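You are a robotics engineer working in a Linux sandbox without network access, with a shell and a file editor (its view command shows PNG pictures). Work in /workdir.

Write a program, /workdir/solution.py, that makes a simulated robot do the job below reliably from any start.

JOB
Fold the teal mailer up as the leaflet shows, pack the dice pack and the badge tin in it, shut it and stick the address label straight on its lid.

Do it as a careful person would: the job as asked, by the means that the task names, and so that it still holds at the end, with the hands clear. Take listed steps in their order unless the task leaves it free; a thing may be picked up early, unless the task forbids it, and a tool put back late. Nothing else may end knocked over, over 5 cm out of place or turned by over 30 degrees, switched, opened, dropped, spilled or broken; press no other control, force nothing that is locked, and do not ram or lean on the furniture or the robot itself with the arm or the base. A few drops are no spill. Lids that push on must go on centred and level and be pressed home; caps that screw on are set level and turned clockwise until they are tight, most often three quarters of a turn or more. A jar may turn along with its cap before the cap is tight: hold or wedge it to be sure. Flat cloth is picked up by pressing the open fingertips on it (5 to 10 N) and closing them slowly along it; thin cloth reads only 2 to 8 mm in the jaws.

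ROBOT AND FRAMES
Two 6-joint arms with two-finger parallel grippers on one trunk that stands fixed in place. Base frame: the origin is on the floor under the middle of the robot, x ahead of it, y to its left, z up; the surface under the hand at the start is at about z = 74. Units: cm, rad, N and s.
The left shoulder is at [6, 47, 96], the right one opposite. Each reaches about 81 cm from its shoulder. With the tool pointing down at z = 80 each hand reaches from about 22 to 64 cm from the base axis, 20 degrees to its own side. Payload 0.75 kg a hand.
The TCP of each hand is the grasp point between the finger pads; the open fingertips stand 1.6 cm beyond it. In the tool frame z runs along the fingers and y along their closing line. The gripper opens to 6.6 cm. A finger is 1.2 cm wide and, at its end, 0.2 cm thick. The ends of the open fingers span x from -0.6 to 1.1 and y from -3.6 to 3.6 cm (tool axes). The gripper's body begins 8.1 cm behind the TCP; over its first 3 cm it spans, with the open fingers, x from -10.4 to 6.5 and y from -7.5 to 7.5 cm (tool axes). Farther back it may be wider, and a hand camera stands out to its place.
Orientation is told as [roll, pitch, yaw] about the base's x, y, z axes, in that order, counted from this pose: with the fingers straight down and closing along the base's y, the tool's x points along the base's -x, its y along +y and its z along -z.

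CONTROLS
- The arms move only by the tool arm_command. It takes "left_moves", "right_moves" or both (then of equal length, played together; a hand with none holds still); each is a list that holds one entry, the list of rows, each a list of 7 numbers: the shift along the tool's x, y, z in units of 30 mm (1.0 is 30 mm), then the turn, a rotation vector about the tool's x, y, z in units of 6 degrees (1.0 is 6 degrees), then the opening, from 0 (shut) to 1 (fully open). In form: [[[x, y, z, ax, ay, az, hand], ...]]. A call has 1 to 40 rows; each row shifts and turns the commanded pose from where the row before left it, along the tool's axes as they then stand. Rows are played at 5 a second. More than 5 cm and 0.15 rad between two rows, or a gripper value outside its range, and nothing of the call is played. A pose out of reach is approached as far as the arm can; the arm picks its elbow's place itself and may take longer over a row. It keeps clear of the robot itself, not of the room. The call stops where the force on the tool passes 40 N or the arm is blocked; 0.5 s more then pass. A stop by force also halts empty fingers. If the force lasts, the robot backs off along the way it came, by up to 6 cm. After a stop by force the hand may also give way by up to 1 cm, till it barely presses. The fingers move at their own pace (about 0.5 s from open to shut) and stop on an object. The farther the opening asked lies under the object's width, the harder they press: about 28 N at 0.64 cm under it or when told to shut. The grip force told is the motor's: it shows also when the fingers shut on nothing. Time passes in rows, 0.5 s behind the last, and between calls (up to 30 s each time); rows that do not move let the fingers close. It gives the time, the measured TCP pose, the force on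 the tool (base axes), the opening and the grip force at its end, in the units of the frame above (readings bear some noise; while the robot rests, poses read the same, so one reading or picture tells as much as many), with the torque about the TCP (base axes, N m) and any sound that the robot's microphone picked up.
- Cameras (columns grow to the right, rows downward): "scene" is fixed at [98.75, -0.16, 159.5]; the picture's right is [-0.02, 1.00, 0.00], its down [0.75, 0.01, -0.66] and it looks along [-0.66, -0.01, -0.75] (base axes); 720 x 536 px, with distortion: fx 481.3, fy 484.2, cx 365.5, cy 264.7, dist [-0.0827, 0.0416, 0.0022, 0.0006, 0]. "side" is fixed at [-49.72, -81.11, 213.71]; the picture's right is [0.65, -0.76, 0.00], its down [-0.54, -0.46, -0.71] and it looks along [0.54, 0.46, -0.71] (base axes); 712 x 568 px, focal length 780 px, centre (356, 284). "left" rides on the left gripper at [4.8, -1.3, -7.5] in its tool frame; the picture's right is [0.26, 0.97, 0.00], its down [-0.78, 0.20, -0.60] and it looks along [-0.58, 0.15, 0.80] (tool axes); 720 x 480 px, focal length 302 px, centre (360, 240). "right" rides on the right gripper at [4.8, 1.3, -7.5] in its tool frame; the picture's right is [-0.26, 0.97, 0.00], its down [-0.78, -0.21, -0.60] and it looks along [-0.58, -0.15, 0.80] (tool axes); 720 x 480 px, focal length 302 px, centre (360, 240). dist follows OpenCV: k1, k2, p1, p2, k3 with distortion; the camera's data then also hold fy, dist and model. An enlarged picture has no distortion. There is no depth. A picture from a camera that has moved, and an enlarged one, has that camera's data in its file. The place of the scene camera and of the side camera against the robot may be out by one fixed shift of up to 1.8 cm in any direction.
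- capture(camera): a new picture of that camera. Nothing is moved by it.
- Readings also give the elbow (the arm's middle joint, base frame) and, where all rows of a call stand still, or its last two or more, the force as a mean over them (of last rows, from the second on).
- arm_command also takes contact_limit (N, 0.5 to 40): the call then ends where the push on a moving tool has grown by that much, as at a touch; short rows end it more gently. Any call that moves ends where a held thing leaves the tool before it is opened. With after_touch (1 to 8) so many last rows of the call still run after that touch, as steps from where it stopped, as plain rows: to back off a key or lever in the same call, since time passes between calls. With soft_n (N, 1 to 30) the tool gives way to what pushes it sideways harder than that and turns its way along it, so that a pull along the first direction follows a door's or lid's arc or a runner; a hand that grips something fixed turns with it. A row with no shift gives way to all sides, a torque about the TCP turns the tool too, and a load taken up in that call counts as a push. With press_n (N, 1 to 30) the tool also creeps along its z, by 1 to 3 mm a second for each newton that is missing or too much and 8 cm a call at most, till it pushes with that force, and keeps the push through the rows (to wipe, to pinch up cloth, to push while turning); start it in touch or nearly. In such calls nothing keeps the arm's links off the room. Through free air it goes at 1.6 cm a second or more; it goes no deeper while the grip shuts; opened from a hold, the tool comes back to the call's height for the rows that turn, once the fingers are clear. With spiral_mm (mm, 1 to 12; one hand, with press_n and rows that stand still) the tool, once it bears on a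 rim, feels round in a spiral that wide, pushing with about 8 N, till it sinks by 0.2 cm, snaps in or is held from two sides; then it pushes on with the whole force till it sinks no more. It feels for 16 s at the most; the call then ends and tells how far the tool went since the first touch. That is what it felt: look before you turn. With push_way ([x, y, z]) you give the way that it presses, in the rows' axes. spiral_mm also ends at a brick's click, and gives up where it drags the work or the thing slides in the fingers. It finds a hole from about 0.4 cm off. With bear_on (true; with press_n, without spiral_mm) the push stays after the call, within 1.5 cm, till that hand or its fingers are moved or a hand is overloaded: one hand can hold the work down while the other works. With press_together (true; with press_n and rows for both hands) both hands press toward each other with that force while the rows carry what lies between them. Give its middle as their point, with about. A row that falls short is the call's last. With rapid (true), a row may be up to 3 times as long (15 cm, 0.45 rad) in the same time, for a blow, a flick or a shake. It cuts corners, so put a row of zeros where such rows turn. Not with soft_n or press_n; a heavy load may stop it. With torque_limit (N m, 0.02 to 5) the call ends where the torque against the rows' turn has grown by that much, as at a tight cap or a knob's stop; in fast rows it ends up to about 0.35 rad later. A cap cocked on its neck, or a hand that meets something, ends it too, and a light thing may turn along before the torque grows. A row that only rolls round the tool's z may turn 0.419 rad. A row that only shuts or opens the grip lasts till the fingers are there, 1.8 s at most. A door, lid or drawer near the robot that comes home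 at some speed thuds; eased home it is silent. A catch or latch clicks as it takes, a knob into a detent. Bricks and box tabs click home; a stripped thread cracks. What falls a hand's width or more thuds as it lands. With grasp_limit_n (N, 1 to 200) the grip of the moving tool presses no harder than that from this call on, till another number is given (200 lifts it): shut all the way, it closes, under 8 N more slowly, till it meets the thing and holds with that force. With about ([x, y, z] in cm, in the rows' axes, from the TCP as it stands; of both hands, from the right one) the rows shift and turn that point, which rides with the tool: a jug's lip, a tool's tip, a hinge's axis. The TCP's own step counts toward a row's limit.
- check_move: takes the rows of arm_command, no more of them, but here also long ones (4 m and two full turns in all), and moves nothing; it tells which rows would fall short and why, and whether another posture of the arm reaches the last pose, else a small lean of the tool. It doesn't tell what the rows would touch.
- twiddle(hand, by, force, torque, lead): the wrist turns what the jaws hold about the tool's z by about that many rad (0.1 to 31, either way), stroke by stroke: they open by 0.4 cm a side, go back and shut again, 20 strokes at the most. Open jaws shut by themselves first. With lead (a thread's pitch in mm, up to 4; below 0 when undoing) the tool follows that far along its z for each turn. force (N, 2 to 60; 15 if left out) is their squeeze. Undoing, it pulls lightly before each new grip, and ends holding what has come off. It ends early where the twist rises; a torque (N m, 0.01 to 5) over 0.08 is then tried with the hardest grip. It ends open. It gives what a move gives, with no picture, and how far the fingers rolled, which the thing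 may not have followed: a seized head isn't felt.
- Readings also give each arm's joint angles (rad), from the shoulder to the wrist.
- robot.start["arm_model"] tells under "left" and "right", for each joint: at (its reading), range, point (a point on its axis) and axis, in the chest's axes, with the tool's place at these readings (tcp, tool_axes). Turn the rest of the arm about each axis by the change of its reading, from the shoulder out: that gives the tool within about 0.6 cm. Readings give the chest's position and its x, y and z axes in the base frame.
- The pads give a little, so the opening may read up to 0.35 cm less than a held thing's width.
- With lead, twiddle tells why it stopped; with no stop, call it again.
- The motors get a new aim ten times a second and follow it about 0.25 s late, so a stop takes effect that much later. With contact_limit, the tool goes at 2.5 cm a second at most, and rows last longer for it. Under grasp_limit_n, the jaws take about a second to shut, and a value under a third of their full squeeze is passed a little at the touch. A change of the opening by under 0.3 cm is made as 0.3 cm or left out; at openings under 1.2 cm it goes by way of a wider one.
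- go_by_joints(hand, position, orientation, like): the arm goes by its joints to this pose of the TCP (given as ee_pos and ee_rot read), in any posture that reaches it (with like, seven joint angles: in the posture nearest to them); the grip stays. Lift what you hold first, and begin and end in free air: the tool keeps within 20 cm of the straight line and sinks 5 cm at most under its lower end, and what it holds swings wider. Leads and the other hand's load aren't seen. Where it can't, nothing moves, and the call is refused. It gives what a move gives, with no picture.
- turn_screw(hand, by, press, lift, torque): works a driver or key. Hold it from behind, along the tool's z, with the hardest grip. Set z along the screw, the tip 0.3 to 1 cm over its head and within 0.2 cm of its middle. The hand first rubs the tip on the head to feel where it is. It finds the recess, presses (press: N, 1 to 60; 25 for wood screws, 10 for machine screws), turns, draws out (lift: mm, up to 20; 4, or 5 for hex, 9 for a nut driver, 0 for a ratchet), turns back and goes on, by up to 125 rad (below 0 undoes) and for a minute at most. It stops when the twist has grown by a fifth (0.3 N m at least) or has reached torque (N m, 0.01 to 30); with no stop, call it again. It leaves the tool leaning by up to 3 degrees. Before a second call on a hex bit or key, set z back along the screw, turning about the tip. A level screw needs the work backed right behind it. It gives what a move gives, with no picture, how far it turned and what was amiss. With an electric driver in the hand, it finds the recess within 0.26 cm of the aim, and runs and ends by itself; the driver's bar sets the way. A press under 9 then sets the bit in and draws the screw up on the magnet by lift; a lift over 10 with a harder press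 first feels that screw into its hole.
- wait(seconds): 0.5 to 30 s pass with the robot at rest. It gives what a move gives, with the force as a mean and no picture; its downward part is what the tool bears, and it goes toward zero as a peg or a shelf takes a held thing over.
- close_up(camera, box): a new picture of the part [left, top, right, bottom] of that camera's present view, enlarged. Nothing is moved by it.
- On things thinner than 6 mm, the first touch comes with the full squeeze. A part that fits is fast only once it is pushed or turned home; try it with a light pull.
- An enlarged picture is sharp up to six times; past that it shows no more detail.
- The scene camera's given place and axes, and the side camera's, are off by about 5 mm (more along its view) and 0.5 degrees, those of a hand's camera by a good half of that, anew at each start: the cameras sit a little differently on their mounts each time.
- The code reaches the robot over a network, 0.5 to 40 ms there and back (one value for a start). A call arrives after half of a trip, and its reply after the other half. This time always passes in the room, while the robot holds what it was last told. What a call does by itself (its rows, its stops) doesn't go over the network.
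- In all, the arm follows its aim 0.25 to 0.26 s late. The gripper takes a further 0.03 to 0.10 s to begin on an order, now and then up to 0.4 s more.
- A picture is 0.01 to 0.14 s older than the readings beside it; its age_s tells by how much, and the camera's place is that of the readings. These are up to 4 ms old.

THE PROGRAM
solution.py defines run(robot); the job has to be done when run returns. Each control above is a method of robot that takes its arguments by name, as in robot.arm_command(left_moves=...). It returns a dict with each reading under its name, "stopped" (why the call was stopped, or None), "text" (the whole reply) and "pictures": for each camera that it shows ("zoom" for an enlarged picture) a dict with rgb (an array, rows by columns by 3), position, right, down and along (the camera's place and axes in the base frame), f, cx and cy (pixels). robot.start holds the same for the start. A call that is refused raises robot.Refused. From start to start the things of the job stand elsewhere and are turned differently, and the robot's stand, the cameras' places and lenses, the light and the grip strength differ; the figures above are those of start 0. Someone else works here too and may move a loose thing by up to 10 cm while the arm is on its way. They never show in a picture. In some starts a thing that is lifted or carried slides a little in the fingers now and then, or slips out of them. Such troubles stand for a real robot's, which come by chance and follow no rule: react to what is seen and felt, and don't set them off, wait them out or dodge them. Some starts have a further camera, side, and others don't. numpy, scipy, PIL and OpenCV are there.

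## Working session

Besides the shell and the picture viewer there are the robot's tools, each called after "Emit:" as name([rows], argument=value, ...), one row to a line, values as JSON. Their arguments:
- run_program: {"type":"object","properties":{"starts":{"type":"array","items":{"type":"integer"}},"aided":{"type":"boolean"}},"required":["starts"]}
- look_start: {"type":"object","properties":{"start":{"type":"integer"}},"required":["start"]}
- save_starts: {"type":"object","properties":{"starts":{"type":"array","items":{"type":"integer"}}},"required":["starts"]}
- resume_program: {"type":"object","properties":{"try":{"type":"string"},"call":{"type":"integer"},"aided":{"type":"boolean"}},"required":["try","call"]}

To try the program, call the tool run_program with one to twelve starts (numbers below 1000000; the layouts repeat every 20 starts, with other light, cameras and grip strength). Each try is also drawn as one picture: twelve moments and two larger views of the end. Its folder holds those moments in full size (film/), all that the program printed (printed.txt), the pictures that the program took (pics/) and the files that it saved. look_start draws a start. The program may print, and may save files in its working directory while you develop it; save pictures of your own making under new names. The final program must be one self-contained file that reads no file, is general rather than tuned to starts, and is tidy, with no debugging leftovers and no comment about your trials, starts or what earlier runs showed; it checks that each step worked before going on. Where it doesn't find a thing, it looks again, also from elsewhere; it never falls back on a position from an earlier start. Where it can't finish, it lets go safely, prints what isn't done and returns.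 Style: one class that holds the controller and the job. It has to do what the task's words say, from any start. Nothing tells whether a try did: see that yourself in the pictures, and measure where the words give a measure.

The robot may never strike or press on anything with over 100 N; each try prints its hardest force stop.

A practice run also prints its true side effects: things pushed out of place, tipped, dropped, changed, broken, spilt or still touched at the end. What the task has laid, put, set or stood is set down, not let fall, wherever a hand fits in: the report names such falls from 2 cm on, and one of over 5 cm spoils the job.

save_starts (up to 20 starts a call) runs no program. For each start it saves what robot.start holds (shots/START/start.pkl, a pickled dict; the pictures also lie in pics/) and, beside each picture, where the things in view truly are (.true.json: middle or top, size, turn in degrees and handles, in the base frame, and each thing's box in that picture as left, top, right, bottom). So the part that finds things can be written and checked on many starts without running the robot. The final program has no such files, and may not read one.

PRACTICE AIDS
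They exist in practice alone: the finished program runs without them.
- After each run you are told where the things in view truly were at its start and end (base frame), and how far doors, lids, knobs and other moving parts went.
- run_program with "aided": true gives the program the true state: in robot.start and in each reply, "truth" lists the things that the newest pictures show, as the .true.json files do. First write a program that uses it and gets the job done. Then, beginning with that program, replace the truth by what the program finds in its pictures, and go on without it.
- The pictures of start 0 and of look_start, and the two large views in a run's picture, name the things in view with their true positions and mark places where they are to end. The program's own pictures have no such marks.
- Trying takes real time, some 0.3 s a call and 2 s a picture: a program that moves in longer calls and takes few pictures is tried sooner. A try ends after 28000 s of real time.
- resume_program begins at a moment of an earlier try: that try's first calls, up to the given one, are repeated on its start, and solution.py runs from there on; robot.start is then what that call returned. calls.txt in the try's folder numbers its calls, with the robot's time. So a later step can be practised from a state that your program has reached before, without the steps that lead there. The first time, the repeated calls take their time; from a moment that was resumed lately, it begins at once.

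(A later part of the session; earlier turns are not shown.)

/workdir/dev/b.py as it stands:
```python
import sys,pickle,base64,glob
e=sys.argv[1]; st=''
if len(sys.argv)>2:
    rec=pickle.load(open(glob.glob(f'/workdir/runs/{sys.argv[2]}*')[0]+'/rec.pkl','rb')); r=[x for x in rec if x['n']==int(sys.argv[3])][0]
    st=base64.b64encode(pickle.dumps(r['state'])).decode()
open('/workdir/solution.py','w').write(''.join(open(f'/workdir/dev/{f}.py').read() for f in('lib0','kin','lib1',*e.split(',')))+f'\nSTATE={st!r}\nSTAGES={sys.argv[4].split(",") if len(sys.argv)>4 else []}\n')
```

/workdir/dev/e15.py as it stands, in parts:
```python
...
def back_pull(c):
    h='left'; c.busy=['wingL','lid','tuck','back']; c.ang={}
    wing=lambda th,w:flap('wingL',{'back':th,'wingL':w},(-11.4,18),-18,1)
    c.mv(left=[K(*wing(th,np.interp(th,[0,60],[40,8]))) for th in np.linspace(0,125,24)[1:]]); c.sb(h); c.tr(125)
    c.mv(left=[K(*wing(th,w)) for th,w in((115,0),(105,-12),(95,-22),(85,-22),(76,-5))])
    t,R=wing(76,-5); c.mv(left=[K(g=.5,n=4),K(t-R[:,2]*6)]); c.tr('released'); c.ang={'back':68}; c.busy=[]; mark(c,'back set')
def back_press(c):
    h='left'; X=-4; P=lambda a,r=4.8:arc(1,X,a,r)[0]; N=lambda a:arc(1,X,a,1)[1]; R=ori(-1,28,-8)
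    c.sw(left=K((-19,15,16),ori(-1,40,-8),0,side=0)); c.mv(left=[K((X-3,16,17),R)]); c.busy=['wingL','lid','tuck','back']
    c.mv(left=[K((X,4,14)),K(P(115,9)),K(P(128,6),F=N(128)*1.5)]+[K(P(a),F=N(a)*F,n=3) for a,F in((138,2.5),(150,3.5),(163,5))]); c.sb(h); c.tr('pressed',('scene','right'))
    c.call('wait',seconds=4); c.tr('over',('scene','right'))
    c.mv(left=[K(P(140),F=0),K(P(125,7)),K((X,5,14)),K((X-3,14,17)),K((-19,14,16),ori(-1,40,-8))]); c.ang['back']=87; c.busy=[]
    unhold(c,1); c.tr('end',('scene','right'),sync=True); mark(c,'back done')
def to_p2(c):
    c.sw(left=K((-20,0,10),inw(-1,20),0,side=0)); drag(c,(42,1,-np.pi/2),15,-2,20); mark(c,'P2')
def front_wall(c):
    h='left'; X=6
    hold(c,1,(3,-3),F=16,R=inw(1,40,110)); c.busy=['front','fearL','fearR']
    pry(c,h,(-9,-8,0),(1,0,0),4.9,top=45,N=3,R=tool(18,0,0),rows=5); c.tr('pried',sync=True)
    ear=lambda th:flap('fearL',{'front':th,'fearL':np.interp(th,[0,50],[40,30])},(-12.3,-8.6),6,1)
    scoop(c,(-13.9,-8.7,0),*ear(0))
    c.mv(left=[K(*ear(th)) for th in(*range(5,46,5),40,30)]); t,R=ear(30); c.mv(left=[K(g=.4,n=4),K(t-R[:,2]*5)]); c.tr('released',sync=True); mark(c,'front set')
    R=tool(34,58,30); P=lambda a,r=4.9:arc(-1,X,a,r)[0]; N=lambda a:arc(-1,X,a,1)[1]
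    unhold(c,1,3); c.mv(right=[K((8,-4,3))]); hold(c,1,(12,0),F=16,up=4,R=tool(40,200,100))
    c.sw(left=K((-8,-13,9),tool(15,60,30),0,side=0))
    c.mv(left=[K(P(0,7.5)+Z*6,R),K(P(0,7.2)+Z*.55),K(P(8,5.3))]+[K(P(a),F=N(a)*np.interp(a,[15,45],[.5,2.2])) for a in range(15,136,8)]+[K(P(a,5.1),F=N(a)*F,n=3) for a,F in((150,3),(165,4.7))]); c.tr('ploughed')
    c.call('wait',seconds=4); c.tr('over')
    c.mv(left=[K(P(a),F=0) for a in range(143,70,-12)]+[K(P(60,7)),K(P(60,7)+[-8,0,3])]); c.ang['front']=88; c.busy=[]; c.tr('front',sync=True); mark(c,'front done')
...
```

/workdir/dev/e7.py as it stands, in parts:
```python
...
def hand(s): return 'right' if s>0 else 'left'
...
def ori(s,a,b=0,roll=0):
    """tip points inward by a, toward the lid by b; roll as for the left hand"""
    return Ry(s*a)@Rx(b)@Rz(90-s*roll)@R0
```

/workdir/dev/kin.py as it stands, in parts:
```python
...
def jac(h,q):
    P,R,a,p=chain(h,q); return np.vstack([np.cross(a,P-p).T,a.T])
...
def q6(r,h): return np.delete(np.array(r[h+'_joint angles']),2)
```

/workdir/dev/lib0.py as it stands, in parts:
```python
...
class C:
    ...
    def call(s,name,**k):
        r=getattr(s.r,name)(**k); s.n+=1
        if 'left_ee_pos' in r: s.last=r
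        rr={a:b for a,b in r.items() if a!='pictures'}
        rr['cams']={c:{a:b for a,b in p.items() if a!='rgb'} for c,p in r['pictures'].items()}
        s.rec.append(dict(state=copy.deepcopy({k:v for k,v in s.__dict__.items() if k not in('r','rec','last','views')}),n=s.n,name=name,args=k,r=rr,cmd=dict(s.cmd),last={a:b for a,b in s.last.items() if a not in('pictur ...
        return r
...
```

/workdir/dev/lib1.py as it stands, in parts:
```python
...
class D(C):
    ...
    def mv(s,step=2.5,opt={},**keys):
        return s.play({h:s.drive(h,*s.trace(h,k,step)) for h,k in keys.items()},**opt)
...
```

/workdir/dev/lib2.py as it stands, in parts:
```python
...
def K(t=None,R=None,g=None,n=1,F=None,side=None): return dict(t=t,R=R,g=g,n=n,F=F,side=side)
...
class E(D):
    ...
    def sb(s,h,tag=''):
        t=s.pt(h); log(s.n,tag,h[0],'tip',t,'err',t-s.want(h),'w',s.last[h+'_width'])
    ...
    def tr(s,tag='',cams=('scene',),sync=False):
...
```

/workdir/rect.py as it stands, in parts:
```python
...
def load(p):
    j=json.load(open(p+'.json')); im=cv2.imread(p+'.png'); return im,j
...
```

Emit:
resume_program(try="038_start14", call=40, aided=true)

```text
start 14: the program ran to its end; ended at 186 s after 39 calls; force stops 1, the hardest at 40 N; side effects: mailer front is still touched; mailer right side is still touched; picture: runs/039_start14/film.png
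truly, at the start (base frame, cm): teal mailer middle [32.6, 1.7, 74.1], turned -103.0 degrees; dice pack middle [39.8, 39.2, 74.9], turned -36.0 degrees; teal mailer inside top [33.0, 1.7, 74.3], turned -103.0 degrees; badge tin middle [49.3, 39.2, 74.8], turned -11.0 degrees; address label middle [34.6, -36.4, 81.5], turned -88.0 degrees; teal mailer right back ear middle [38.1, -11.1, 74.1], turned to 0.0 degrees (shut 90.0, open 0.0); teal mailer right outer wall middle [29.9, -10.3, 74.1], turned to -0.0 degrees (shut 90.0, open 0.0); teal mailer right wall top middle [29.2, -13.5, 74.1], turned to 0.0 degrees (shut 90.0, open 0.0); teal mailer right inner wall middle [28.5, -16.6, 74.1], turned to 0.0 degrees (shut 90.0, open 0.0); teal mailer back wall middle [40.7, -0.1, 74.1], turned to -0.0 degrees (shut 90.0, open 0.0); teal mailer right front ear middle [22.1, -7.6, 74.1], turned to -0.0 degrees (shut 90.0, open 0.0); teal mailer right lid wing middle [46.5, -12.0, 74.1], turned to 0.0 degrees (shut 90.0, open 0.0); teal mailer left inner wall middle [36.6, 20.1, 74.1], turned to 0.0 degrees (shut 90.0, open 0.0); teal mailer left wall top middle [35.9, 17.0, 74.1], turned to 0.0 degrees (shut 90.0, open 0.0); teal mailer lid middle [48.7, -1.8, 74.1], turned to -0.0 degrees (shut 90.0, open 0.0); teal mailer front wall middle [24.4, 3.5, 74.1], turned to 0.0 degrees (shut 90.0, open 0.0)
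truly, at the end (base frame, cm): teal mailer middle [43.4, 0.9, 74.1], turned -94.0 degrees; dice pack middle [39.8, 39.2, 74.9], turned -36.0 degrees; teal mailer inside top [43.8, 0.9, 74.3], turned -94.0 degrees; badge tin middle [49.3, 39.2, 74.8], turned -11.0 degrees; address label middle [34.6, -36.4, 81.5], turned -88.0 degrees; teal mailer right outer wall middle [42.6, -11.4, 74.1], turned to -0.0 degrees (shut 90.0, open 0.0); teal mailer right wall top middle [42.4, -14.6, 74.2], turned to 1.1 degrees (shut 90.0, open 0.0); teal mailer right front ear middle [39.2, -10.2, 76.3], turned to -11.0 degrees (shut 90.0, open 0.0); teal mailer right inner wall middle [42.2, -17.9, 74.2], turned to 0.2 degrees (shut 90.0, open 0.0); teal mailer front wall middle [40.2, 1.1, 76.0], turned to 140.4 degrees (shut 90.0, open 0.0); teal mailer right back ear middle [50.1, -10.9, 76.1], turned to 0.2 degrees (shut 90.0, open 0.0); teal mailer back wall middle [50.9, 0.4, 76.2], turned to 42.7 degrees (shut 90.0, open 0.0); teal mailer right lid wing middle [56.1, -10.2, 82.0], turned to 0.3 degrees (shut 90.0, open 0.0); teal mailer lid middle [56.7, 0.1, 82.0], turned to 3.9 degrees (shut 90.0, open 0.0); teal mailer left front ear middle [40.5, 12.4, 76.3], turned to -12.2 degrees (shut 90.0, open 0.0); teal mailer left outer wall middle [44.1, 13.2, 74.2], turned to 0.0 degrees (shut 90.0, open 0.0)
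truly, parts that move: teal mailer right back ear turns from 90 (shut) to 0 (open) degrees: 0 at the start, 0 to 0.2 on the way, 0.2 at the end; teal mailer right outer wall turns from 90 (shut) to 0 (open) degrees: -0 at the start, -0.1 to 0.7 on the way, -0 at the end; teal mailer right wall top turns from 90 (shut) to 0 (open) degrees: 0 at the start, -0.8 to 1.1 on the way, 1.1 at the end; teal mailer right inner wall turns from 90 (shut) to 0 (open) degrees: 0 at the start, 0 to 0.9 on the way, 0.2 at the end; teal mailer back wall turns from 90 (shut) to 0 (open) degrees: -0 at the start, -0.1 to 48.3 on the way, 42.7 at the end; teal mailer right front ear turns from 90 (shut) to 0 (open) degrees: -0 at the start, -11.2 to 1.1 on the way, -11 at the end; teal mailer right lid wing turns from 90 (shut) to 0 (open) degrees: 0 at the start, 0 to 0.3 on the way, 0.3 at the end; teal mailer left inner wall turns from 90 (shut) to 0 (open) degrees: 0 at the start, 0 to 0.1 on the way, 0.1 at the end
```

```bash
cd /workdir && dev/l
```

```text
/workdir/runs/039_start14
41 T start [32.7 0.2 74.2] -92.0 0 
42  l tip [-11.61 -1.51 10.93] err [-0.24 0.68 0.71] w 0.17
43 T 125 [32.3 0.2 74.1] -90.0 0 llw=9.7 rfe=1.1 riw=0.8
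46 T released [32.3 0.2 74.2] -91.0 0 llw=2.8 rwt=-0.8
MARK back set 46
49  l tip [-4.37 -0.14 0.72] err [-0.37 -0.95 -0.84] w 0.0
51 T pressed [32.3 0.2 74.2] -91.0 0 bw=45.3
54 T over [32.3 0.2 74.2] -91.0 0 
58 T end [32.4 0.2 74.2] -91.0 0 llw=2.0
MARK back done 58
drag err [0.11 0.51 0.0] [0.16 0.68 0.0]
drag err [0.13 0.3 0.0] [0.17 0.27 0.0]
64 T dragged [42.0 1.1 74.2] -90.0 0 rwt=0.8
MARK P2 64
68 T pried [42.1 1.2 74.1] -90.0 0 bw=42.7 lfe=17.5
70 pinch l tip [-11.48 -8.39 2.41] err [-0.01 0.21 0.06] w 0.17
71 T pinch [42.1 1.2 74.1] -90.0 0 fw=1.0 lfe=40.3
74 T released [42.0 1.2 74.1] -90.0 0 fw=17.6 lfe=19.3
MARK front set 74
STOP stopped in row 32 (left hand): the force on the tool passed its limit at 40 N (the readings are from after the stop); the commanded pose is now the measured one
EXC Stop('stopped in row 32 (left hand): the force on the tool passed its limit at 40 N (the readings are from after the stop); the commanded pose is now the measured one')
```

```bash
cd /workdir && python3 - <<'E'
import pickle,glob,numpy as np
np.set_printoptions(precision=2,suppress=True,linewidth=200)
exec(open('dev/off.py').read())
for run in ('039','038','037'):
    rec=pickle.load(open(glob.glob(f'/workdir/runs/{run}*')[0]+'/rec.pkl','rb'))
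    print(run)
    for x in rec:
        r=x['r']
        if x['name'] in('arm_command','wait') and (run!='037' or x['n']>95):
            q=q6(r,'left'); J=jac('left',q); J[:3]/=100
            F=np.array(r['left_ft_force']);T=np.array(r['left_torque'])
            if np.linalg.norm(F)>9 or r['stopped']: print(x['n'],'L',F,T,'tau',J.T@np.r_[F,T],'q5',q[4].round(2),'| R',np.array(r['right_ft_force']),'STOP' if r['stopped'] else '')
E
```

```text
039
42 L [ 0.1  6.5 11.6] [-0.01 -0.02 -0.03] tau [-1.76 -4.31 -1.05  0.57  2.06 -0.02] q5 1.31 | R [-0.9  0.8 18.2] 
44 L [11.6 -2.7 -8.5] [-0.07  0.09 -0.27] tau [-2.5   2.98 -1.35  0.61 -2.47  0.01] q5 1.22 | R [-1.8 -0.1 18.5] 
45 L [11.7 -3.  -7.6] [ 0.09 -0.04  0.26] tau [-2.3   2.44 -1.79  1.01 -2.84  0.03] q5 1.31 | R [-0.8  0.1 18.1] 
48 L [-17.2  10.2  -1.8] [-0.19 -0.09  0.14] tau [ 2.21  1.42  4.48 -0.27  3.77  0.04] q5 1.32 | R [-0.5  0.9 18. ] 
55 L [15.1 -4.3 -3.4] [ 0.16 -0.26  0.1 ] tau [-2.24  0.85 -3.5   0.36 -3.35 -0.09] q5 1.18 | R [-1.1  0.5 18.8] 
56 L [13.8 -4.  -3.6] [ 0.19 -0.19  0.12] tau [-2.05  1.08 -3.    0.27 -3.07 -0.03] q5 1.18 | R [ 0.3  0.1 -7.2] 
59 L [ 9.8 -5.3 -4.1] [ 0.    0.25 -0.04] tau [-1.06  0.64 -2.98  0.25 -1.79  0.06] q5 0.66 | R [ 1.1  0.5 -8.5] 
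60 L [-5.9  5.7  8.8] [-0.07  0.22 -0.01] tau [ 0.37 -1.72  1.9  -0.04  1.37  0.07] q5 0.37 | R [-4.8 -5.4  8.3] 
61 L [-12.    5.8  10.3] [-0.08 -0.14  0.18] tau [ 1.37 -2.22  2.87  0.07  2.19  0.12] q5 0.57 | R [-12.5  -7.1  13.7] 
62 L [-10.5   5.2  10.5] [ 0.02  0.17 -0.07] tau [ 1.37 -2.33  2.46 -0.01  2.26 -0.  ] q5 0.57 | R [-3.3 -0.8  9.1] 
63 L [10.3 -6.4 -5.3] [-0.11 -0.19  0.14] tau [-0.65  0.6  -3.38  0.43 -2.34  0.06] q5 0.71 | R [10.6  7.  -6.2] 
65 L [ 7.9 -4.8 -6.1] [-0.1  -0.16  0.16] tau [-0.58  1.33 -2.05  0.26 -1.8   0.09] q5 0.71 | R [-5.5 -2.  24.6] 
66 L [-7.9 11.6 13.5] [ 0.32 -0.11  0.04] tau [-0.71 -3.1   2.77 -0.52  1.79 -0.  ] q5 0.48 | R [-3.2 -0.2 23.1] 
67 L [ 8.5 -6.7 -7.5] [-0.07 -0.24  0.09] tau [-0.9   1.35 -2.67  0.08 -2.07 -0.  ] q5 0.56 | R [-2.1 -0.8 24.2] 
69 L [ 7.9 -3.6 -9.3] [-0.12  0.02 -0.21] tau [-1.03  2.37 -1.36  0.34 -1.15 -0.1 ] q5 0.65 | R [-2.8 -0.9 24.9] 
72 L [  8.5  -4.  -10.1] [-0.15  0.05 -0.24] tau [-1.26  2.54 -1.68  0.51 -1.87 -0.1 ] q5 0.94 | R [-2.  -0.4 24.1] 
73 L [ 8.2 -4.4 -8.8] [ 0.19 -0.09  0.25] tau [-1.16  2.05 -1.83  0.81 -2.2   0.07] q5 1.0 | R [-2.9 -1.1 23.2] 
75 L [ 6.5 -2.7 -9. ] [ 0.16 -0.13  0.21] tau [-1.18  2.39 -1.06  0.43 -2.13  0.01] q5 1.0 | R [ 9.6  8.  -9.6] 
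76 L [ 7.2 -2.9 -8.9] [ 0.16 -0.1   0.19] tau [-1.29  2.27 -1.32  0.53 -2.16  0.03] q5 1.0 | R [ 9.   7.3 -9.7] 
77 L [ 6.4 -3.5 -6.8] [ 0.12 -0.09  0.23] tau [-0.92  1.54 -1.49  0.68 -1.71  0.05] q5 1.0 | R [-9.8 -2.9 32.3] 
79 L [ 3.2 -4.3  2.6] [0.   0.02 0.03] tau [-0.17 -2.51 -2.66 -0.26 -1.    0.03] q5 0.5 | R [-4.  -2.3  2.9] STOP
038
31 L [ 6.  -3.5 -6.6] [ 0.02 -0.12  0.21] tau [-0.74  1.39 -1.35  0.27 -1.31  0.11] q5 0.55 | R [ 0.5  3.9 21.7] 
32 L [-0.2 11.7 13.6] [ 0.52  0.52 -0.1 ] tau [-5.12 -5.88 -1.3  -0.97  1.01  0.12] q5 0.9 | R [ 4.1  5.6 22.1] 
33 L [17.3 -9.3 -7.1] [-0.15 -0.14  0.1 ] tau [-1.73  0.86 -4.23  0.15 -3.86  0.04] q5 0.96 | R [ 3.7  3.8 23.1] 
35 L [-15.    4.6   3.2] [ 0.16 -0.25  0.11] tau [ 2.59  0.26  3.16 -0.63  2.88 -0.06] q5 1.26 | R [ 3.2  5.1 22.3] 
41 L [ 9.  -2.7 -6.2] [-0.02  0.1  -0.02] tau [-2.01  1.98 -1.42  1.02 -1.4   0.09] q5 1.04 | R [-1.   2.4 16.9] 
43 L [8.5 0.9 4. ] [ 0.12 -0.17  0.1 ] tau [-3.11 -2.43 -3.45  1.63  0.15 -0.16] q5 1.04 | R [-0.3  1.6 16.7] 
45 L [ 2.4  3.5 23.1] [ 0.31 -0.27  0.2 ] tau [-2.02 -9.73 -5.6   1.63  3.63 -0.27] q5 1.06 | R [ 0.5  1.8 17.1] 
47 L [-1.9  9.4 34. ] [ 0.12 -0.44  0.08] tau [ -2.2  -13.7   -5.83   1.37   5.81  -0.42] q5 1.1 | R [-0.8  1.2 16.3] 
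49 L [-1.6 -0.4  1. ] [ 0.1  -0.22  0.13] tau [ 0.5  -0.44  0.04 -0.18  0.18 -0.2 ] q5 1.12 | R [0.8 1.1 1.9] STOP
037
97 L [-17.4  17.3  19.5] [0.33 0.12 0.05] tau [ 3.45 -7.45  1.38  0.48  2.32 -0.02] q5 0.48 | R [-1.5  4.1 27.4] 
99 L [-18.2  19.7  23.1] [0.17 0.08 0.06] tau [ 3.05 -9.39  0.73  0.45  2.24  0.03] q5 0.48 | R [-0.9  3.4 27.9] 
101 L [-10.8   9.   15.4] [0.23 0.13 0.07] tau [ 2.63 -6.86 -0.76  0.36  0.87  0.04] q5 0.47 | R [-1.2  2.2 28.2] 
103 L [  7.4 -14.   -6.6] [-0.28  0.04 -0.05] tau [-0.17  1.31 -3.37 -0.12 -2.35  0.06] q5 0.49 | R [-1.5  1.8 28. ] 
107 L [-4.8  8.   3. ] [-0.01  0.1   0.08] tau [-0.   -0.31  2.15  0.24  1.35  0.11] q5 0.48 | R [-0.7  3.6 28.9] 
110 L [  6.5 -15.1  -6.2] [0.05 0.1  0.11] tau [ 0.41  1.27 -3.45 -0.   -2.22  0.12] q5 0.49 | R [-1.9  2.2 29.1] 
112 L [  5.3 -11.9  -5.3] [0.04 0.09 0.07] tau [ 0.25  1.24 -2.6  -0.01 -1.72  0.08] q5 0.49 | R [-1.6  2.6 28.4] 
114 L [  5.8 -11.5  -4.8] [0.2  0.15 0.16] tau [ 0.27  1.2  -2.87  0.04 -1.52  0.13] q5 0.39 | R [-1.8  1.8 28.9] 
```

```bash
cd /workdir
sed 's/,//g' runs/036*/log.txt | tail -32 | cut -c1-200; ls runs/036*/pics | grep png | tail -8
```

```text
140 T -3 [41.4 0.4 74.1] -91.0 0 lbe=90.5 lfe=90.7 low=90.6
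MARK outer up 141
143  l tip [-10.41 -0.98 6.17] err [-0.01 0.02 -0.03] w 0.21
145 T clamp [41.4 0.4 74.1] -91.0 0 lbe=83.6 lfe=85.0 low=79.0 lwt=5.0
146  l tip [-11.35 -0.98 5.92] err [0.28 0.02 0.06] w 0.21
147 T -10 [41.3 0.4 74.1] -91.0 0 lbe=77.8 lfe=83.0 liw=3.7 low=68.7 lwt=27.0 row=0.8
148  l tip [-12.28 -1.1 5.46] err [0.31 -0.1 0.09] w 0.21
149 T -25 [41.3 0.4 74.1] -91.0 0 low=58.3 lwt=51.1
150  l tip [-12.78 -1.15 5.03] err [0.5 -0.15 0.17] w 0.21
151 T -42 [41.3 0.4 74.1] -91.0 0 liw=5.1 low=51.0 lwt=74.7
153 T held [41.2 0.5 74.1] -90.0 0 lfe=83.7
155 T free [41.3 0.5 74.1] -90.0 0 lfe=82.3 liw=1.5 low=48.0 lwt=40.3
MARK top folded 155
157  l tip [-10.95 -1.05 9.86] err [0.05 -0.05 0.06] w 6.54
158 T (11 9.8) [41.3 0.5 74.1] -90.0 0 liw=2.2 low=59.8 lwt=46.5
159  l tip [-7.82 -1.15 9.07] err [0.18 -0.15 0.07] w 6.54
160 T (8 9) [41.3 0.5 74.1] -90.0 0 lbe=81.4 lfe=83.4 liw=4.0 low=75.1 lwt=56.8
161  l tip [-5.8 -1.18 7.49] err [0.2 -0.18 -0.01] w 6.54
162 T (6 7.5) [41.3 0.5 74.1] -90.0 0 lbe=87.5 lfe=87.0 liw=8.3 low=83.8 lwt=71.6
163  l tip [-4.76 -1.17 5.93] err [0.04 -0.17 0.13] w 6.58
164 T (4.8 5.8) [41.3 0.4 74.1] -90.0 0 fw=71.7 lbe=101.6 lfe=105.1 liw=35.5 low=92.2 lwt=62.6
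165  l tip [-4.63 -0.96 4.55] err [0.37 0.04 0.55] w 5.95
166 T (5 4) [41.3 0.4 74.1] -90.0 0 lfe=106.2 liw=78.1 low=95.1 lwt=38.4
167  l tip [-5.76 -0.91 3.44] err [0.44 0.09 0.74] w 4.17
168 T (6.2 2.7) [41.3 0.4 74.1] -90.0 0 bw=62.6 lbe=89.0 lfe=88.8 liw=92.6 low=88.3 lwt=47.4
169  l tip [-6.38 -0.91 3.18] err [1.12 0.09 0.98] w 2.9
170 T (7.5 2.2) [41.3 0.5 74.1] -90.0 0 liw=107.2 low=89.1 lwt=40.5
MARK straddled 170
172 T near [41.3 0.5 74.1] -90.0 0 fw=72.4 liw=110.3 lwt=39.1
173  l tip [-7.95 -0.95 3.07] err [1.05 0.05 0.77] w 2.76
175 T squeezed [41.3 0.5 74.1] -90.0 0 
178 T released [41.2 0.5 74.1] -90.0 0 lbe=77.6 lfe=83.0 liw=62.7 low=51.2
207_scene.png
209_scene.png
211_scene.png
213_scene.png
215_scene.png
216_left.png
218_scene.png
219_left.png
```

```bash
cd /workdir && sed 's/,//g' runs/037*/log.txt | cut -c1-200; cat dev/e14.py
```

```text
93  l tip [7.04 -3.59 3.69] err [1.04 -1.65 0.22] w 0.0
94 T ploughed [41.1 0.4 74.3] -91.0 1 bw=71.8 fw=120.6 lfe=9.0 low=-3.8 row=0.9 rwt=2.1
95 150 l tip [7.1 -2.67 2.9] err [1.1 -1.69 0.35] w 0.0
96 T 150 [41.1 0.4 74.3] -91.0 1 fw=136.8 lfe=1.5 low=-2.7 rfe=-2.5
97 160 l tip [7.06 -2.23 2.63] err [1.06 -1.62 0.89] w 0.0
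98 T 160 [41.3 0.3 74.1] -91.0 0 fw=142.2 lfe=-8.1 low=-0.0 rfe=-9.0 row=-0.1
99 168 l tip [7.18 -1.91 2.34] err [1.18 -1.5 1.28] w 0.0
100 T 168 [41.5 0.1 74.1] -92.0 0 fw=146.5 lfe=-19.9 rfe=-19.2
102 T over [41.5 0.1 74.1] -92.0 0 fw=153.5 lfe=-46.5 rfe=-46.4
104 T free [41.5 0.1 74.2] -92.0 0 fw=89.1 lfe=-19.4 rfe=-19.4
106 T 20s [41.5 0.1 74.2] -92.0 0 
108 T pushed [41.5 0.1 74.2] -92.0 0 fw=95.3
111 T free [41.5 0.1 74.2] -92.0 0 fw=89.1
113 T 5s [41.5 0.1 74.2] -92.0 0 
115 T front [41.5 0.1 74.2] -92.0 0 
MARK front done 115
def side(s,lean,az,roll): return tool(lean,az,roll) if s<0 else tool(lean,180-az,-roll)
def run(robot):
    c=start(robot)
    try:
        c.ang={'back':72,'wingL':18}
        h='left'; X=4; R=tool(30,45,30); R=ori(-1,25,0,20); c.busy=['front','fearL','fearR']
        P=lambda a,r=4.9:np.array([X,-5.4-r*np.cos(np.radians(a)),r*np.sin(np.radians(a))]); N=lambda a:np.array([0,np.sin(np.radians(a)),np.cos(np.radians(a))])
        unhold(c,1,3); c.mv(right=[K((8,-3,3))]); hold(c,1,(12,2),F=16,up=4,R=tool(40,200,100))
        c.sw(left=K((-8,-13,9),tool(15,60,30),0,side=0)); R=tool(30,45,30); X=6
        c.mv(left=[K(P(0,7.5)+Z*6,R),K(P(0,7.2)+Z*.7),K(P(8,5.3))]+[K(P(a),F=N(a)*np.interp(a,[15,45],[.5,2.2])) for a in range(15,136,8)]); c.sb(h); c.tr('ploughed')
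        for a,F in((150,3),(160,4),(168,5)):
            c.mv(left=[K(P(a,5.1),F=N(a)*F,n=3)]); c.sb(h,a); c.tr(a)
        c.call('wait',seconds=5); c.tr('over')
        c.mv(left=[K(P(a),F=0) for a in range(143,70,-12)]+[K(P(60,7))]); c.tr('free'); c.call('wait',seconds=20); c.tr('20s')
        c.mv(left=[K(P(70)),K(P(80)),K(P(88),F=N(88)),K(n=2)]); c.tr('pushed'); c.call('wait',seconds=20); c.mv(left=[K(P(60,7),F=0)]); c.tr('free');c.call('wait',seconds=5); c.tr('5s')
        c.mv(left=[K(P(60,7)+[-8,0,3])]); c.tr('front',sync=True); mark(c,'front done')
    except Exception as e: log('EXC',repr(e))
    finally: c.keep()
```

```bash
cd /workdir && python3 - <<'E'
s=open('dev/e15.py').read()
s=s.replace("np.linspace(0,125,24)[1:]]); c.sb(h); c.tr(125)","np.linspace(0,135,26)[1:]]); c.sb(h); c.tr(135); c.call('wait',seconds=5); c.tr('',('scene','right'))")
s=s.replace("((115,0),(105,-12),(95,-22),(85,-22),(76,-5))","((125,4),(115,0),(105,-12),(95,-22),(85,-22),(76,-5))").replace("c.tr('released'); c.ang={'back':68}","c.tr('released',('scene','right')); c.ang={'back':68}")
s=s.replace("for a,F in((138,2.5),(150,3.5),(163,5))]); c.sb(h); c.tr('pressed',('scene','right'))\n    c.call('wait',seconds=4); c.tr('over',('scene','right'))",
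"for a,F in((135,2.5),(142,4))]); squash(c,P,N)")
s=s.replace("+[K(P(a,5.1),F=N(a)*F,n=3) for a,F in((150,3),(165,4.7))]); c.tr('ploughed')\n    c.call('wait',seconds=4); c.tr('over')","+[K(P(142),F=N(142)*4,n=4)]); squash(c,P,N)")
s=s.replace("def to_p2","""def squash(c,P,N):
    h='left'; cams=('scene','right'); c.sb(h); c.tr('ploughed',cams)
    c.mv(left=[K(P(151),F=N(150)*8,n=12)]); c.sb(h,c.last['left_ft_force']); c.tr('pressed',cams)
    for i in range(2): c.call('wait',seconds=4); c.sb(h,c.last['left_ft_force']); c.tr('over',cams)
def to_p2""")
open('dev/e15.py','w').write(s)
E
python3 dev/b.py lib2,model,e7,e13,e15 038 40 back_pull,back_press,to_p2,front_wall,left_ears,left_wall && python3 dev/dry.py
```

```text
41 c.mv(left=[K(*wing(th,np.interp(th,[ | 36 r.rail/feeder=0.0@0 lq1=1.05
EXC KeyError('left_ft_force')
```

Emit:
resume_program(try="038_start14", call=40, aided=true)

```text
start 14: the program ran to its end; ended at 325 s after 136 calls; force stops 0; side effects: mailer is still touched; picture: runs/040_start14/film.png
truly, at the start (base frame, cm): teal mailer middle [32.6, 1.7, 74.1], turned -103.0 degrees; dice pack middle [39.8, 39.2, 74.9], turned -36.0 degrees; teal mailer inside top [33.0, 1.7, 74.3], turned -103.0 degrees; badge tin middle [49.3, 39.2, 74.8], turned -11.0 degrees; address label middle [34.6, -36.4, 81.5], turned -88.0 degrees; teal mailer right back ear middle [38.1, -11.1, 74.1], turned to 0.0 degrees (shut 90.0, open 0.0); teal mailer right outer wall middle [29.9, -10.3, 74.1], turned to -0.0 degrees (shut 90.0, open 0.0); teal mailer right wall top middle [29.2, -13.5, 74.1], turned to 0.0 degrees (shut 90.0, open 0.0); teal mailer right inner wall middle [28.5, -16.6, 74.1], turned to 0.0 degrees (shut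 90.0, open 0.0); teal mailer back wall middle [40.7, -0.1, 74.1], turned to -0.0 degrees (shut 90.0, open 0.0); teal mailer right front ear middle [22.1, -7.6, 74.1], turned to -0.0 degrees (shut 90.0, open 0.0); teal mailer right lid wing middle [46.5, -12.0, 74.1], turned to 0.0 degrees (shut 90.0, open 0.0); teal mailer left inner wall middle [36.6, 20.1, 74.1], turned to 0.0 degrees (shut 90.0, open 0.0); teal mailer left wall top middle [35.9, 17.0, 74.1], turned to 0.0 degrees (shut 90.0, open 0.0); teal mailer lid middle [48.7, -1.8, 74.1], turned to -0.0 degrees (shut 90.0, open 0.0); teal mailer front wall middle [24.4, 3.5, 74.1], turned to 0.0 degrees (shut 90.0, open 0.0)
truly, at the end (base frame, cm): teal mailer middle [42.4, 1.5, 74.1], turned -88.0 degrees; dice pack middle [39.8, 39.2, 74.9], turned -36.0 degrees; teal mailer inside top [42.8, 1.5, 74.3], turned -88.0 degrees; badge tin middle [49.3, 39.2, 74.8], turned -11.0 degrees; address label middle [34.6, -36.4, 81.5], turned -88.0 degrees; teal mailer right front ear middle [36.8, -10.1, 76.9], turned to -6.9 degrees (shut 90.0, open 0.0); teal mailer left inner wall middle [42.0, 11.8, 80.6], turned to 59.7 degrees (shut 90.0, open 0.0); teal mailer right outer wall middle [42.9, -10.8, 74.2], turned to 0.9 degrees (shut 90.0, open 0.0); teal mailer left front ear middle [38.6, 10.4, 77.3], turned to 86.8 degrees (shut 90.0, open 0.0); teal mailer left wall top middle [41.9, 14.5, 79.1], turned to 44.8 degrees (shut 90.0, open 0.0); teal mailer front wall middle [36.6, 1.2, 77.0], turned to 81.7 degrees (shut 90.0, open 0.0); teal mailer right wall top middle [43.0, -14.1, 74.2], turned to 1.1 degrees (shut 90.0, open 0.0); teal mailer left outer wall middle [41.9, 12.6, 76.5], turned to 51.0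 degrees (shut 90.0, open 0.0); teal mailer left lid wing middle [48.6, 12.1, 85.3], turned to -1.2 degrees (shut 90.0, open 0.0); teal mailer right back ear middle [50.0, -9.1, 76.7], turned to -38.2 degrees (shut 90.0, open 0.0); teal mailer back wall middle [48.2, 1.7, 77.1], turned to 82.4 degrees (shut 90.0, open 0.0)
truly, parts that move: teal mailer right back ear turns from 90 (shut) to 0 (open) degrees: 0 at the start, -72 to 0.2 on the way, -38.2 at the end; teal mailer right outer wall turns from 90 (shut) to 0 (open) degrees: -0 at the start, -0.1 to 0.9 on the way, 0.9 at the end; teal mailer right wall top turns from 90 (shut) to 0 (open) degrees: 0 at the start, -0.9 to 2 on the way, 1.1 at the end; teal mailer right inner wall turns from 90 (shut) to 0 (open) degrees: 0 at the start, 0 to 1 on the way, 0.3 at the end; teal mailer back wall turns from 90 (shut) to 0 (open) degrees: -0 at the start, -0 to 160.5 on the way, 82.4 at the end; teal mailer right front ear turns from 90 (shut) to 0 (open) degrees: -0 at the start, -19.4 to 1.2 on the way, -6.9 at the end; teal mailer right lid wing turns from 90 (shut) to 0 (open) degrees: 0 at the start, -1.3 to 0.3 on the way, -1.2 at the end; teal mailer left inner wall turns from 90 (shut) to 0 (open) degrees: 0 at the start, -0.2 to 110.5 on the way, 59.7 at the end
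```

```bash
cd /workdir && dev/l
```

```text
/workdir/runs/040_start14
41 T start [32.7 0.2 74.2] -92.0 0 
42  l tip [-11.54 -3.39 9.31] err [-0.17 0.43 0.56] w 0.21
43 T 135 [32.5 0.1 74.1] -91.0 0 llw=10.6 rfe=1.2 riw=1.0 rwt=-0.9
46 T  [32.6 0.1 74.1] -91.0 0 
50 T released [32.6 0.1 74.2] -92.0 0 llw=-1.2
MARK back set 50
53  l tip [-3.8 1.39 3.84] err [0.2 -0.23 0.74] w 0.0
55 T ploughed [32.6 0.1 74.1] -91.0 0 bw=141.6 l=5.2 lbe=-8.2 rbe=-8.2
56 [8.1 -3.8 16.8] l tip [-3.81 0.93 3.18] err [0.19 -0.28 0.71] w 0.0
58 T pressed [32.6 0.1 74.1] -91.0 0 bw=149.3 lbe=-28.2 rbe=-28.2
59 [6.4 -1.3 11.0] l tip [-3.85 0.44 2.39] err [0.15 -0.76 -0.08] w 0.0
61 T over [32.6 0.1 74.1] -91.0 0 bw=158.3 l=3.7 lbe=-62.3 rbe=-62.3
62 [5.4 -0.5 9.5] l tip [-4.04 0.32 2.17] err [-0.04 -0.88 -0.31] w 0.0
64 T over [32.6 0.1 74.1] -91.0 0 bw=160.5 l=0.8 lbe=-72.0 rbe=-72.0
68 T end [32.6 0.2 74.2] -91.0 0 bw=97.3 l=4.1 lbe=-38.3 rbe=-38.4
MARK back done 68
drag err [0.03 0.65 0.0] [0.15 0.6 0.0]
drag err [0.03 0.37 0.0] [0.15 0.26 0.0]
74 T dragged [41.9 1.1 74.2] -91.0 0 rwt=0.8
MARK P2 74
78 T pried [42.0 1.2 74.1] -91.0 0 bw=90.4 lfe=16.8
80 pinch l tip [-11.48 -8.48 2.4] err [-0.02 0.12 0.05] w 0.17
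81 T pinch [42.0 1.2 74.1] -91.0 0 fw=0.8 lfe=39.7
84 T released [42.0 1.2 74.1] -91.0 0 fw=17.5 lfe=18.6
MARK front set 84
89  l tip [6.53 -2.06 3.37] err [0.53 -0.52 0.21] w 0.0
91 T ploughed [42.4 1.2 74.2] -90.0 1 bw=84.3 fw=133.9 lfe=3.1 low=-2.3 rfe=-1.0 rlw=-1.3 rwt=2.0
92 [-11.1 5.5 13.1] l tip [6.54 -1.64 2.91] err [0.54 -0.52 0.38] w 0.0
94 T pressed [42.5 1.2 74.1] -90.0 0 fw=142.0 lfe=-10.0 rfe=-9.8
95 [-8.9 1.9 10.5] l tip [6.55 -1.51 2.75] err [0.55 -0.4 0.23] w 0.0
97 T over [42.5 1.2 74.1] -90.0 0 fw=144.4 lfe=-18.8 rfe=-17.3
98 [-8.0 0.1 9.0] l tip [6.42 -1.45 2.7] err [0.42 -0.33 0.17] w 0.0
100 T over [42.5 1.2 74.1] -90.0 0 lfe=-20.4 rfe=-19.4
102 T front [42.5 1.2 74.1] -90.0 0 fw=86.1 lfe=-2.5 low=0 rfe=-7.0
MARK front done 102
106 fearL l tip [-5.82 -3.46 1.52] err [-0.01 0.0 0.05] w 0.0
107 T fearL [42.5 1.2 74.1] -90.0 0 fw=79.5 lfe=155.0 lwt=1.3
110 T  [42.5 1.2 74.1] -90.0 0 lfe=88.6 liw=1.3
112 bearL l tip [-6.27 3.86 1.62] err [-0.45 0.38 0.12] w 0.0
113 T bearL [42.5 1.2 74.2] -90.0 0 
116 T  [42.5 1.2 74.2] -90.0 0 
MARK ears 116
126 T pried [42.7 1.4 74.1] -90.0 0 liw=-0.2 low=11.8 lwt=-0.6 rwt=1.2
127  l tip [-19.73 -0.95 1.37] err [-0.23 0.05 0.07] w 6.02
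128 T under [42.7 1.3 74.1] -90.0 0 
129  l tip [-17.52 -0.77 2.47] err [-0.22 0.23 0.27] w 4.58
130 T 50 [42.7 1.3 74.1] -90.0 0 liw=1.7 low=20.8 lwt=1.9
131  l tip [-14.79 -0.83 3.81] err [-0.18 0.17 0.23] w 2.66
132 T 50 [42.7 1.3 74.1] -90.0 0 low=34.4 lwt=3.0
133  l tip [-12.92 -0.8 5.51] err [-0.03 0.2 0.28] w 1.89
134 T 32 [42.7 1.3 74.1] -90.0 0 low=56.6
135  l tip [-11.32 -1.06 6.22] err [-0.08 -0.06 0.18] w 1.89
136 T 15 [42.7 1.3 74.1] -90.0 0 low=72.5
137  l tip [-9.79 -0.84 6.49] err [-0.35 0.16 0.15] w 1.89
138 T -3 [42.7 1.3 74.1] -90.0 0 lbe=-53.3 low=86.5 lwt=3.8
MARK outer up 139
141  l tip [-10.55 -0.81 6.24] err [-0.15 0.19 0.04] w 0.21
143 T clamp [42.6 1.3 74.2] -89.0 0 lbe=-38.7 low=76.2 lwt=6.5
144  l tip [-11.58 -0.91 5.94] err [0.06 0.09 0.09] w 0.21
145 T -10 [42.6 1.4 74.2] -89.0 0 liw=4.2 low=65.7 lwt=29.7 row=0.9
146  l tip [-12.32 -1.1 5.44] err [0.27 -0.1 0.08] w 0.21
147 T -25 [42.5 1.4 74.2] -89.0 0 low=55.4 lwt=54.0
148  l tip [-12.99 -1.13 4.9] err [0.29 -0.13 0.04] w 0.21
149 T -42 [42.5 1.4 74.2] -88.0 0 low=46.2 lwt=79.9
151 T held [42.5 1.4 74.2] -88.0 0 
153 T free [42.5 1.4 74.1] -89.0 0 bw=81.8 lfe=87.7 liw=1.5 lwt=43.4
MARK top folded 153
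155  l tip [-11.02 -1.13 9.89] err [-0.02 -0.13 0.09] w 6.54
156 T (11 9.8) [42.5 1.4 74.1] -89.0 0 liw=2.3 low=56.9 lwt=51.5
157  l tip [-8.01 -1.0 9.25] err [-0.01 0.0 0.25] w 6.54
158 T (8 9) [42.5 1.4 74.1] -89.0 0 liw=4.0 low=71.6 lwt=60.8
159  l tip [-6.09 -0.91 7.65] err [-0.09 0.09 0.15] w 6.54
160 T (6 7.5) [42.5 1.4 74.1] -89.0 0 liw=7.1 low=78.4 lwt=77.7
161  l tip [-4.94 -0.95 6.08] err [-0.14 0.05 0.28] w 6.54
162 T (4.8 5.8) [42.5 1.4 74.1] -89.0 0 fw=80.5 lbe=-48.7 lfe=103.5 liw=20.0 low=87.8 lwt=78.6
163  l tip [-5.46 -0.83 3.99] err [-0.46 0.17 -0.01] w 5.92
164 T (5 4) [42.5 1.4 74.1] -89.0 0 lfe=88.6 liw=67.0 low=86.3 lwt=65.1
165  l tip [-6.85 -0.76 2.67] err [-0.65 0.24 -0.03] w 4.06
166 T (6.2 2.7) [42.5 1.4 74.2] -89.0 0 liw=84.8 low=88.5 lwt=73.2
167  l tip [-7.78 -0.9 2.38] err [-0.28 0.1 0.18] w 2.48
168 T (7.5 2.2) [42.5 1.4 74.2] -88.0 0 lbe=-50.9 liw=96.6 lwt=74.7
MARK straddled 168
170 T near [42.3 1.5 74.2] -87.0 0 fw=81.3 lbe=-54.7 lfe=89.3 liw=98.1 low=89.2 lwt=73.8
171  l tip [-8.85 -1.05 2.45] err [0.15 -0.05 0.15] w 0.84
173 T squeezed [42.4 1.5 74.2] -88.0 0 lbe=-53.8 liw=110.5 low=89.9 lwt=69.6
176 T released [42.4 1.5 74.1] -88.0 0 lfe=86.8 liw=59.7 low=51.0 lwt=44.8
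```

```bash
cd /workdir && cat > dev/e16.py <<'E'
def seat(c):
    s=-1; h=hand(s); P=lambda x,z,y=-1:(s*x,y,z); cams=('scene',h)
    c.mv(**{h:[K(P(9,3.2),ori(s,0,26),.25,F=0,side=0,n=3)]})
    c.mv(**{h:[K(g=0,n=4),K(n=6)]},opt=dict(grasp_limit_n=8)); c.sb(h); c.tr('squeezed',cams)
    for z,F in((2.9,3),(2.5,6),(2.,9),(1.5,12)):
        c.mv(**{h:[K(P(9,z),F=-F*Z,n=4)]}); c.sb(h,c.last[h+'_ft_force']); c.tr(z,cams)
    c.call('close_up',camera=h,box=[200,100,560,340])
    c.mv(**{h:[K(F=0,n=3),K(g=.5,n=3),K(P(9,9,-4))]}); c.tr('released',cams)
E
python3 dev/b.py lib2,model,e7,e13,e15,e16 040 168 seat
```

```text
(no output)
```

Emit:
resume_program(try="040_start14", call=168, aided=true)

```text
start 14: the program ran to its end; ended at 332 s after 21 calls; force stops 0; side effects: mailer is still touched; picture: runs/041_start14/film.png
truly, at the start (base frame, cm): teal mailer middle [32.6, 1.7, 74.1], turned -103.0 degrees; dice pack middle [39.8, 39.2, 74.9], turned -36.0 degrees; teal mailer inside top [33.0, 1.7, 74.3], turned -103.0 degrees; badge tin middle [49.3, 39.2, 74.8], turned -11.0 degrees; address label middle [34.6, -36.4, 81.5], turned -88.0 degrees; teal mailer right back ear middle [38.1, -11.1, 74.1], turned to 0.0 degrees (shut 90.0, open 0.0); teal mailer right outer wall middle [29.9, -10.3, 74.1], turned to -0.0 degrees (shut 90.0, open 0.0); teal mailer right wall top middle [29.2, -13.5, 74.1], turned to 0.0 degrees (shut 90.0, open 0.0); teal mailer right inner wall middle [28.5, -16.6, 74.1], turned to 0.0 degrees (shut 90.0, open 0.0); teal mailer back wall middle [40.7, -0.1, 74.1], turned to -0.0 degrees (shut 90.0, open 0.0); teal mailer right front ear middle [22.1, -7.6, 74.1], turned to -0.0 degrees (shut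 90.0, open 0.0); teal mailer right lid wing middle [46.5, -12.0, 74.1], turned to 0.0 degrees (shut 90.0, open 0.0); teal mailer left inner wall middle [36.6, 20.1, 74.1], turned to 0.0 degrees (shut 90.0, open 0.0); teal mailer left wall top middle [35.9, 17.0, 74.1], turned to 0.0 degrees (shut 90.0, open 0.0); teal mailer lid middle [48.7, -1.8, 74.1], turned to -0.0 degrees (shut 90.0, open 0.0); teal mailer front wall middle [24.4, 3.5, 74.1], turned to 0.0 degrees (shut 90.0, open 0.0)
truly, at the end (base frame, cm): teal mailer middle [42.4, 1.4, 74.2], turned -88.0 degrees; dice pack middle [39.8, 39.2, 74.9], turned -36.0 degrees; teal mailer inside top [42.8, 1.4, 74.3], turned -88.0 degrees; badge tin middle [49.3, 39.2, 74.8], turned -11.0 degrees; address label middle [34.6, -36.4, 81.5], turned -88.0 degrees; teal mailer right front ear middle [36.8, -10.1, 76.9], turned to -6.9 degrees (shut 90.0, open 0.0); teal mailer right outer wall middle [42.9, -10.9, 74.2], turned to 0.9 degrees (shut 90.0, open 0.0); teal mailer left wall top middle [42.1, 10.4, 80.2], turned to 75.6 degrees (shut 90.0, open 0.0); teal mailer left front ear middle [38.7, 10.3, 77.3], turned to 89.4 degrees (shut 90.0, open 0.0); teal mailer front wall middle [36.7, 1.2, 77.1], turned to 82.3 degrees (shut 90.0, open 0.0); teal mailer left inner wall middle [42.1, 10.0, 77.4], turned to 103.5 degrees (shut 90.0, open 0.0); teal mailer right wall top middle [43.0, -14.2, 74.2], turned to 1.1 degrees (shut 90.0, open 0.0); teal mailer left outer wall middle [42.1, 10.7, 77.2], turned to 89.6 degrees (shut 90.0, open 0.0); teal mailer right back ear middle [50.1, -9.2, 76.7], turned to -38.5 degrees (shut 90.0, open 0.0); teal mailer left lid wing middle [48.8, 12.0, 85.3], turned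 to -1.1 degrees (shut 90.0, open 0.0); teal mailer back wall middle [48.3, 1.6, 77.1], turned to 81.6 degrees (shut 90.0, open 0.0)
truly, parts that move: teal mailer right back ear turns from 90 (shut) to 0 (open) degrees: 0 at the start, -72 to 0.2 on the way, -38.5 at the end; teal mailer right outer wall turns from 90 (shut) to 0 (open) degrees: -0 at the start, -0.1 to 0.9 on the way, 0.9 at the end; teal mailer right wall top turns from 90 (shut) to 0 (open) degrees: 0 at the start, -0.9 to 2 on the way, 1.1 at the end; teal mailer right inner wall turns from 90 (shut) to 0 (open) degrees: 0 at the start, 0 to 1 on the way, 0.3 at the end; teal mailer back wall turns from 90 (shut) to 0 (open) degrees: -0 at the start, -0 to 160.5 on the way, 81.6 at the end; teal mailer right front ear turns from 90 (shut) to 0 (open) degrees: -0 at the start, -19.4 to 1.2 on the way, -6.9 at the end; teal mailer right lid wing turns from 90 (shut) to 0 (open) degrees: 0 at the start, -1.3 to 0.3 on the way, -1.2 at the end; teal mailer left inner wall turns from 90 (shut) to 0 (open) degrees: 0 at the start, -0.2 to 110.5 on the way, 103.5 at the end
```

```bash
cd /workdir && dev/l; ls runs/041*/pics | grep png
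```

```text
/workdir/runs/041_start14
169 T start [42.5 1.4 74.2] -88.0 0 lbe=-50.9 liw=96.6 lwt=74.7
171  l tip [-8.84 -1.08 3.38] err [0.16 -0.08 0.18] w 1.08
173 T squeezed [42.4 1.5 74.2] -88.0 0 fw=81.4 lbe=-55.6 lfe=89.6 liw=106.7 low=89.7 lwt=69.6
174 [-5.5 7.0 10.0] l tip [-8.93 -1.1 3.28] err [0.07 -0.1 0.38] w 0.91
176 T 2.9 [42.4 1.5 74.2] -88.0 0 liw=110.5
177 [-9.0 11.2 20.5] l tip [-8.93 -1.06 3.19] err [0.07 -0.06 0.69] w 0.88
179 T 2.5 [42.4 1.4 74.2] -88.0 0 
180 [-3.6 5.6 22.9] l tip [-8.91 -0.97 2.77] err [0.09 0.03 0.77] w 0.91
182 T 2.0 [42.4 1.4 74.2] -88.0 0 liw=108.0 lwt=72.2
183 [-4.6 7.8 23.5] l tip [-8.91 -0.97 2.25] err [0.09 0.03 0.75] w 0.91
185 T 1.5 [42.4 1.4 74.2] -88.0 0 liw=105.2 lwt=75.1
189 T released [42.4 1.4 74.2] -88.0 0 fw=82.3 liw=103.5
206_scene.png
207_scene.png
210_scene.png
211_left.png
213_scene.png
214_left.png
216_scene.png
217_left.png
219_scene.png
220_left.png
222_scene.png
223_left.png
224_zoom.png
226_scene.png
227_left.png
```

```bash
cd /workdir && python3 - <<'E'
import pickle,glob
rec=pickle.load(open(glob.glob('/workdir/runs/041*')[0]+'/rec.pkl','rb'))
for x in rec:
    if x['n'] in(183,187): print(x['n'],x['r'].keys(),[l[:200] for l in x['r']['text'].split('\n') if not l.startswith(('left_','right_','chest','truth'))])
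E
dev/m 041 2 640 223_left 224_zoom 226_scene 227_left
```

```text
183 dict_keys(['stopped', 'text', 'clock', 'left_ee_pos', 'left_ee_rot', 'left_ft_force', 'left_torque', 'left_width', 'left_finger_force', 'left_joint angles', 'left_elbow', 'right_ee_pos', 'right_ee_rot', 'right_ft_force', 'right_torque', 'right_width', 'right_finger_force', 'right_joint angles', 'right_elbow', "left joints allow a turn about the tool's z of", 'chest position', 'chest axes', 'truth', 'cams']) ['clock: 329.6', "left joints allow a turn about the tool's z of: [4.538, -1.571]"]
187 dict_keys(['stopped', 'text', 'clock', 'left_ee_pos', 'left_ee_rot', 'left_ft_force', 'left_torque', 'left_width', 'left_finger_force', 'left_joint angles', 'left_elbow', 'right_ee_pos', 'right_ee_rot', 'right_ft_force', 'right_torque', 'right_width', 'right_finger_force', 'right_joint angles', 'right_elbow', "left joints allow a turn about the tool's z of", 'chest position', 'chest axes', 'truth', 'cams']) ['clock: 332.4', "left joints allow a turn about the tool's z of: [4.363, -1.571]"]
```

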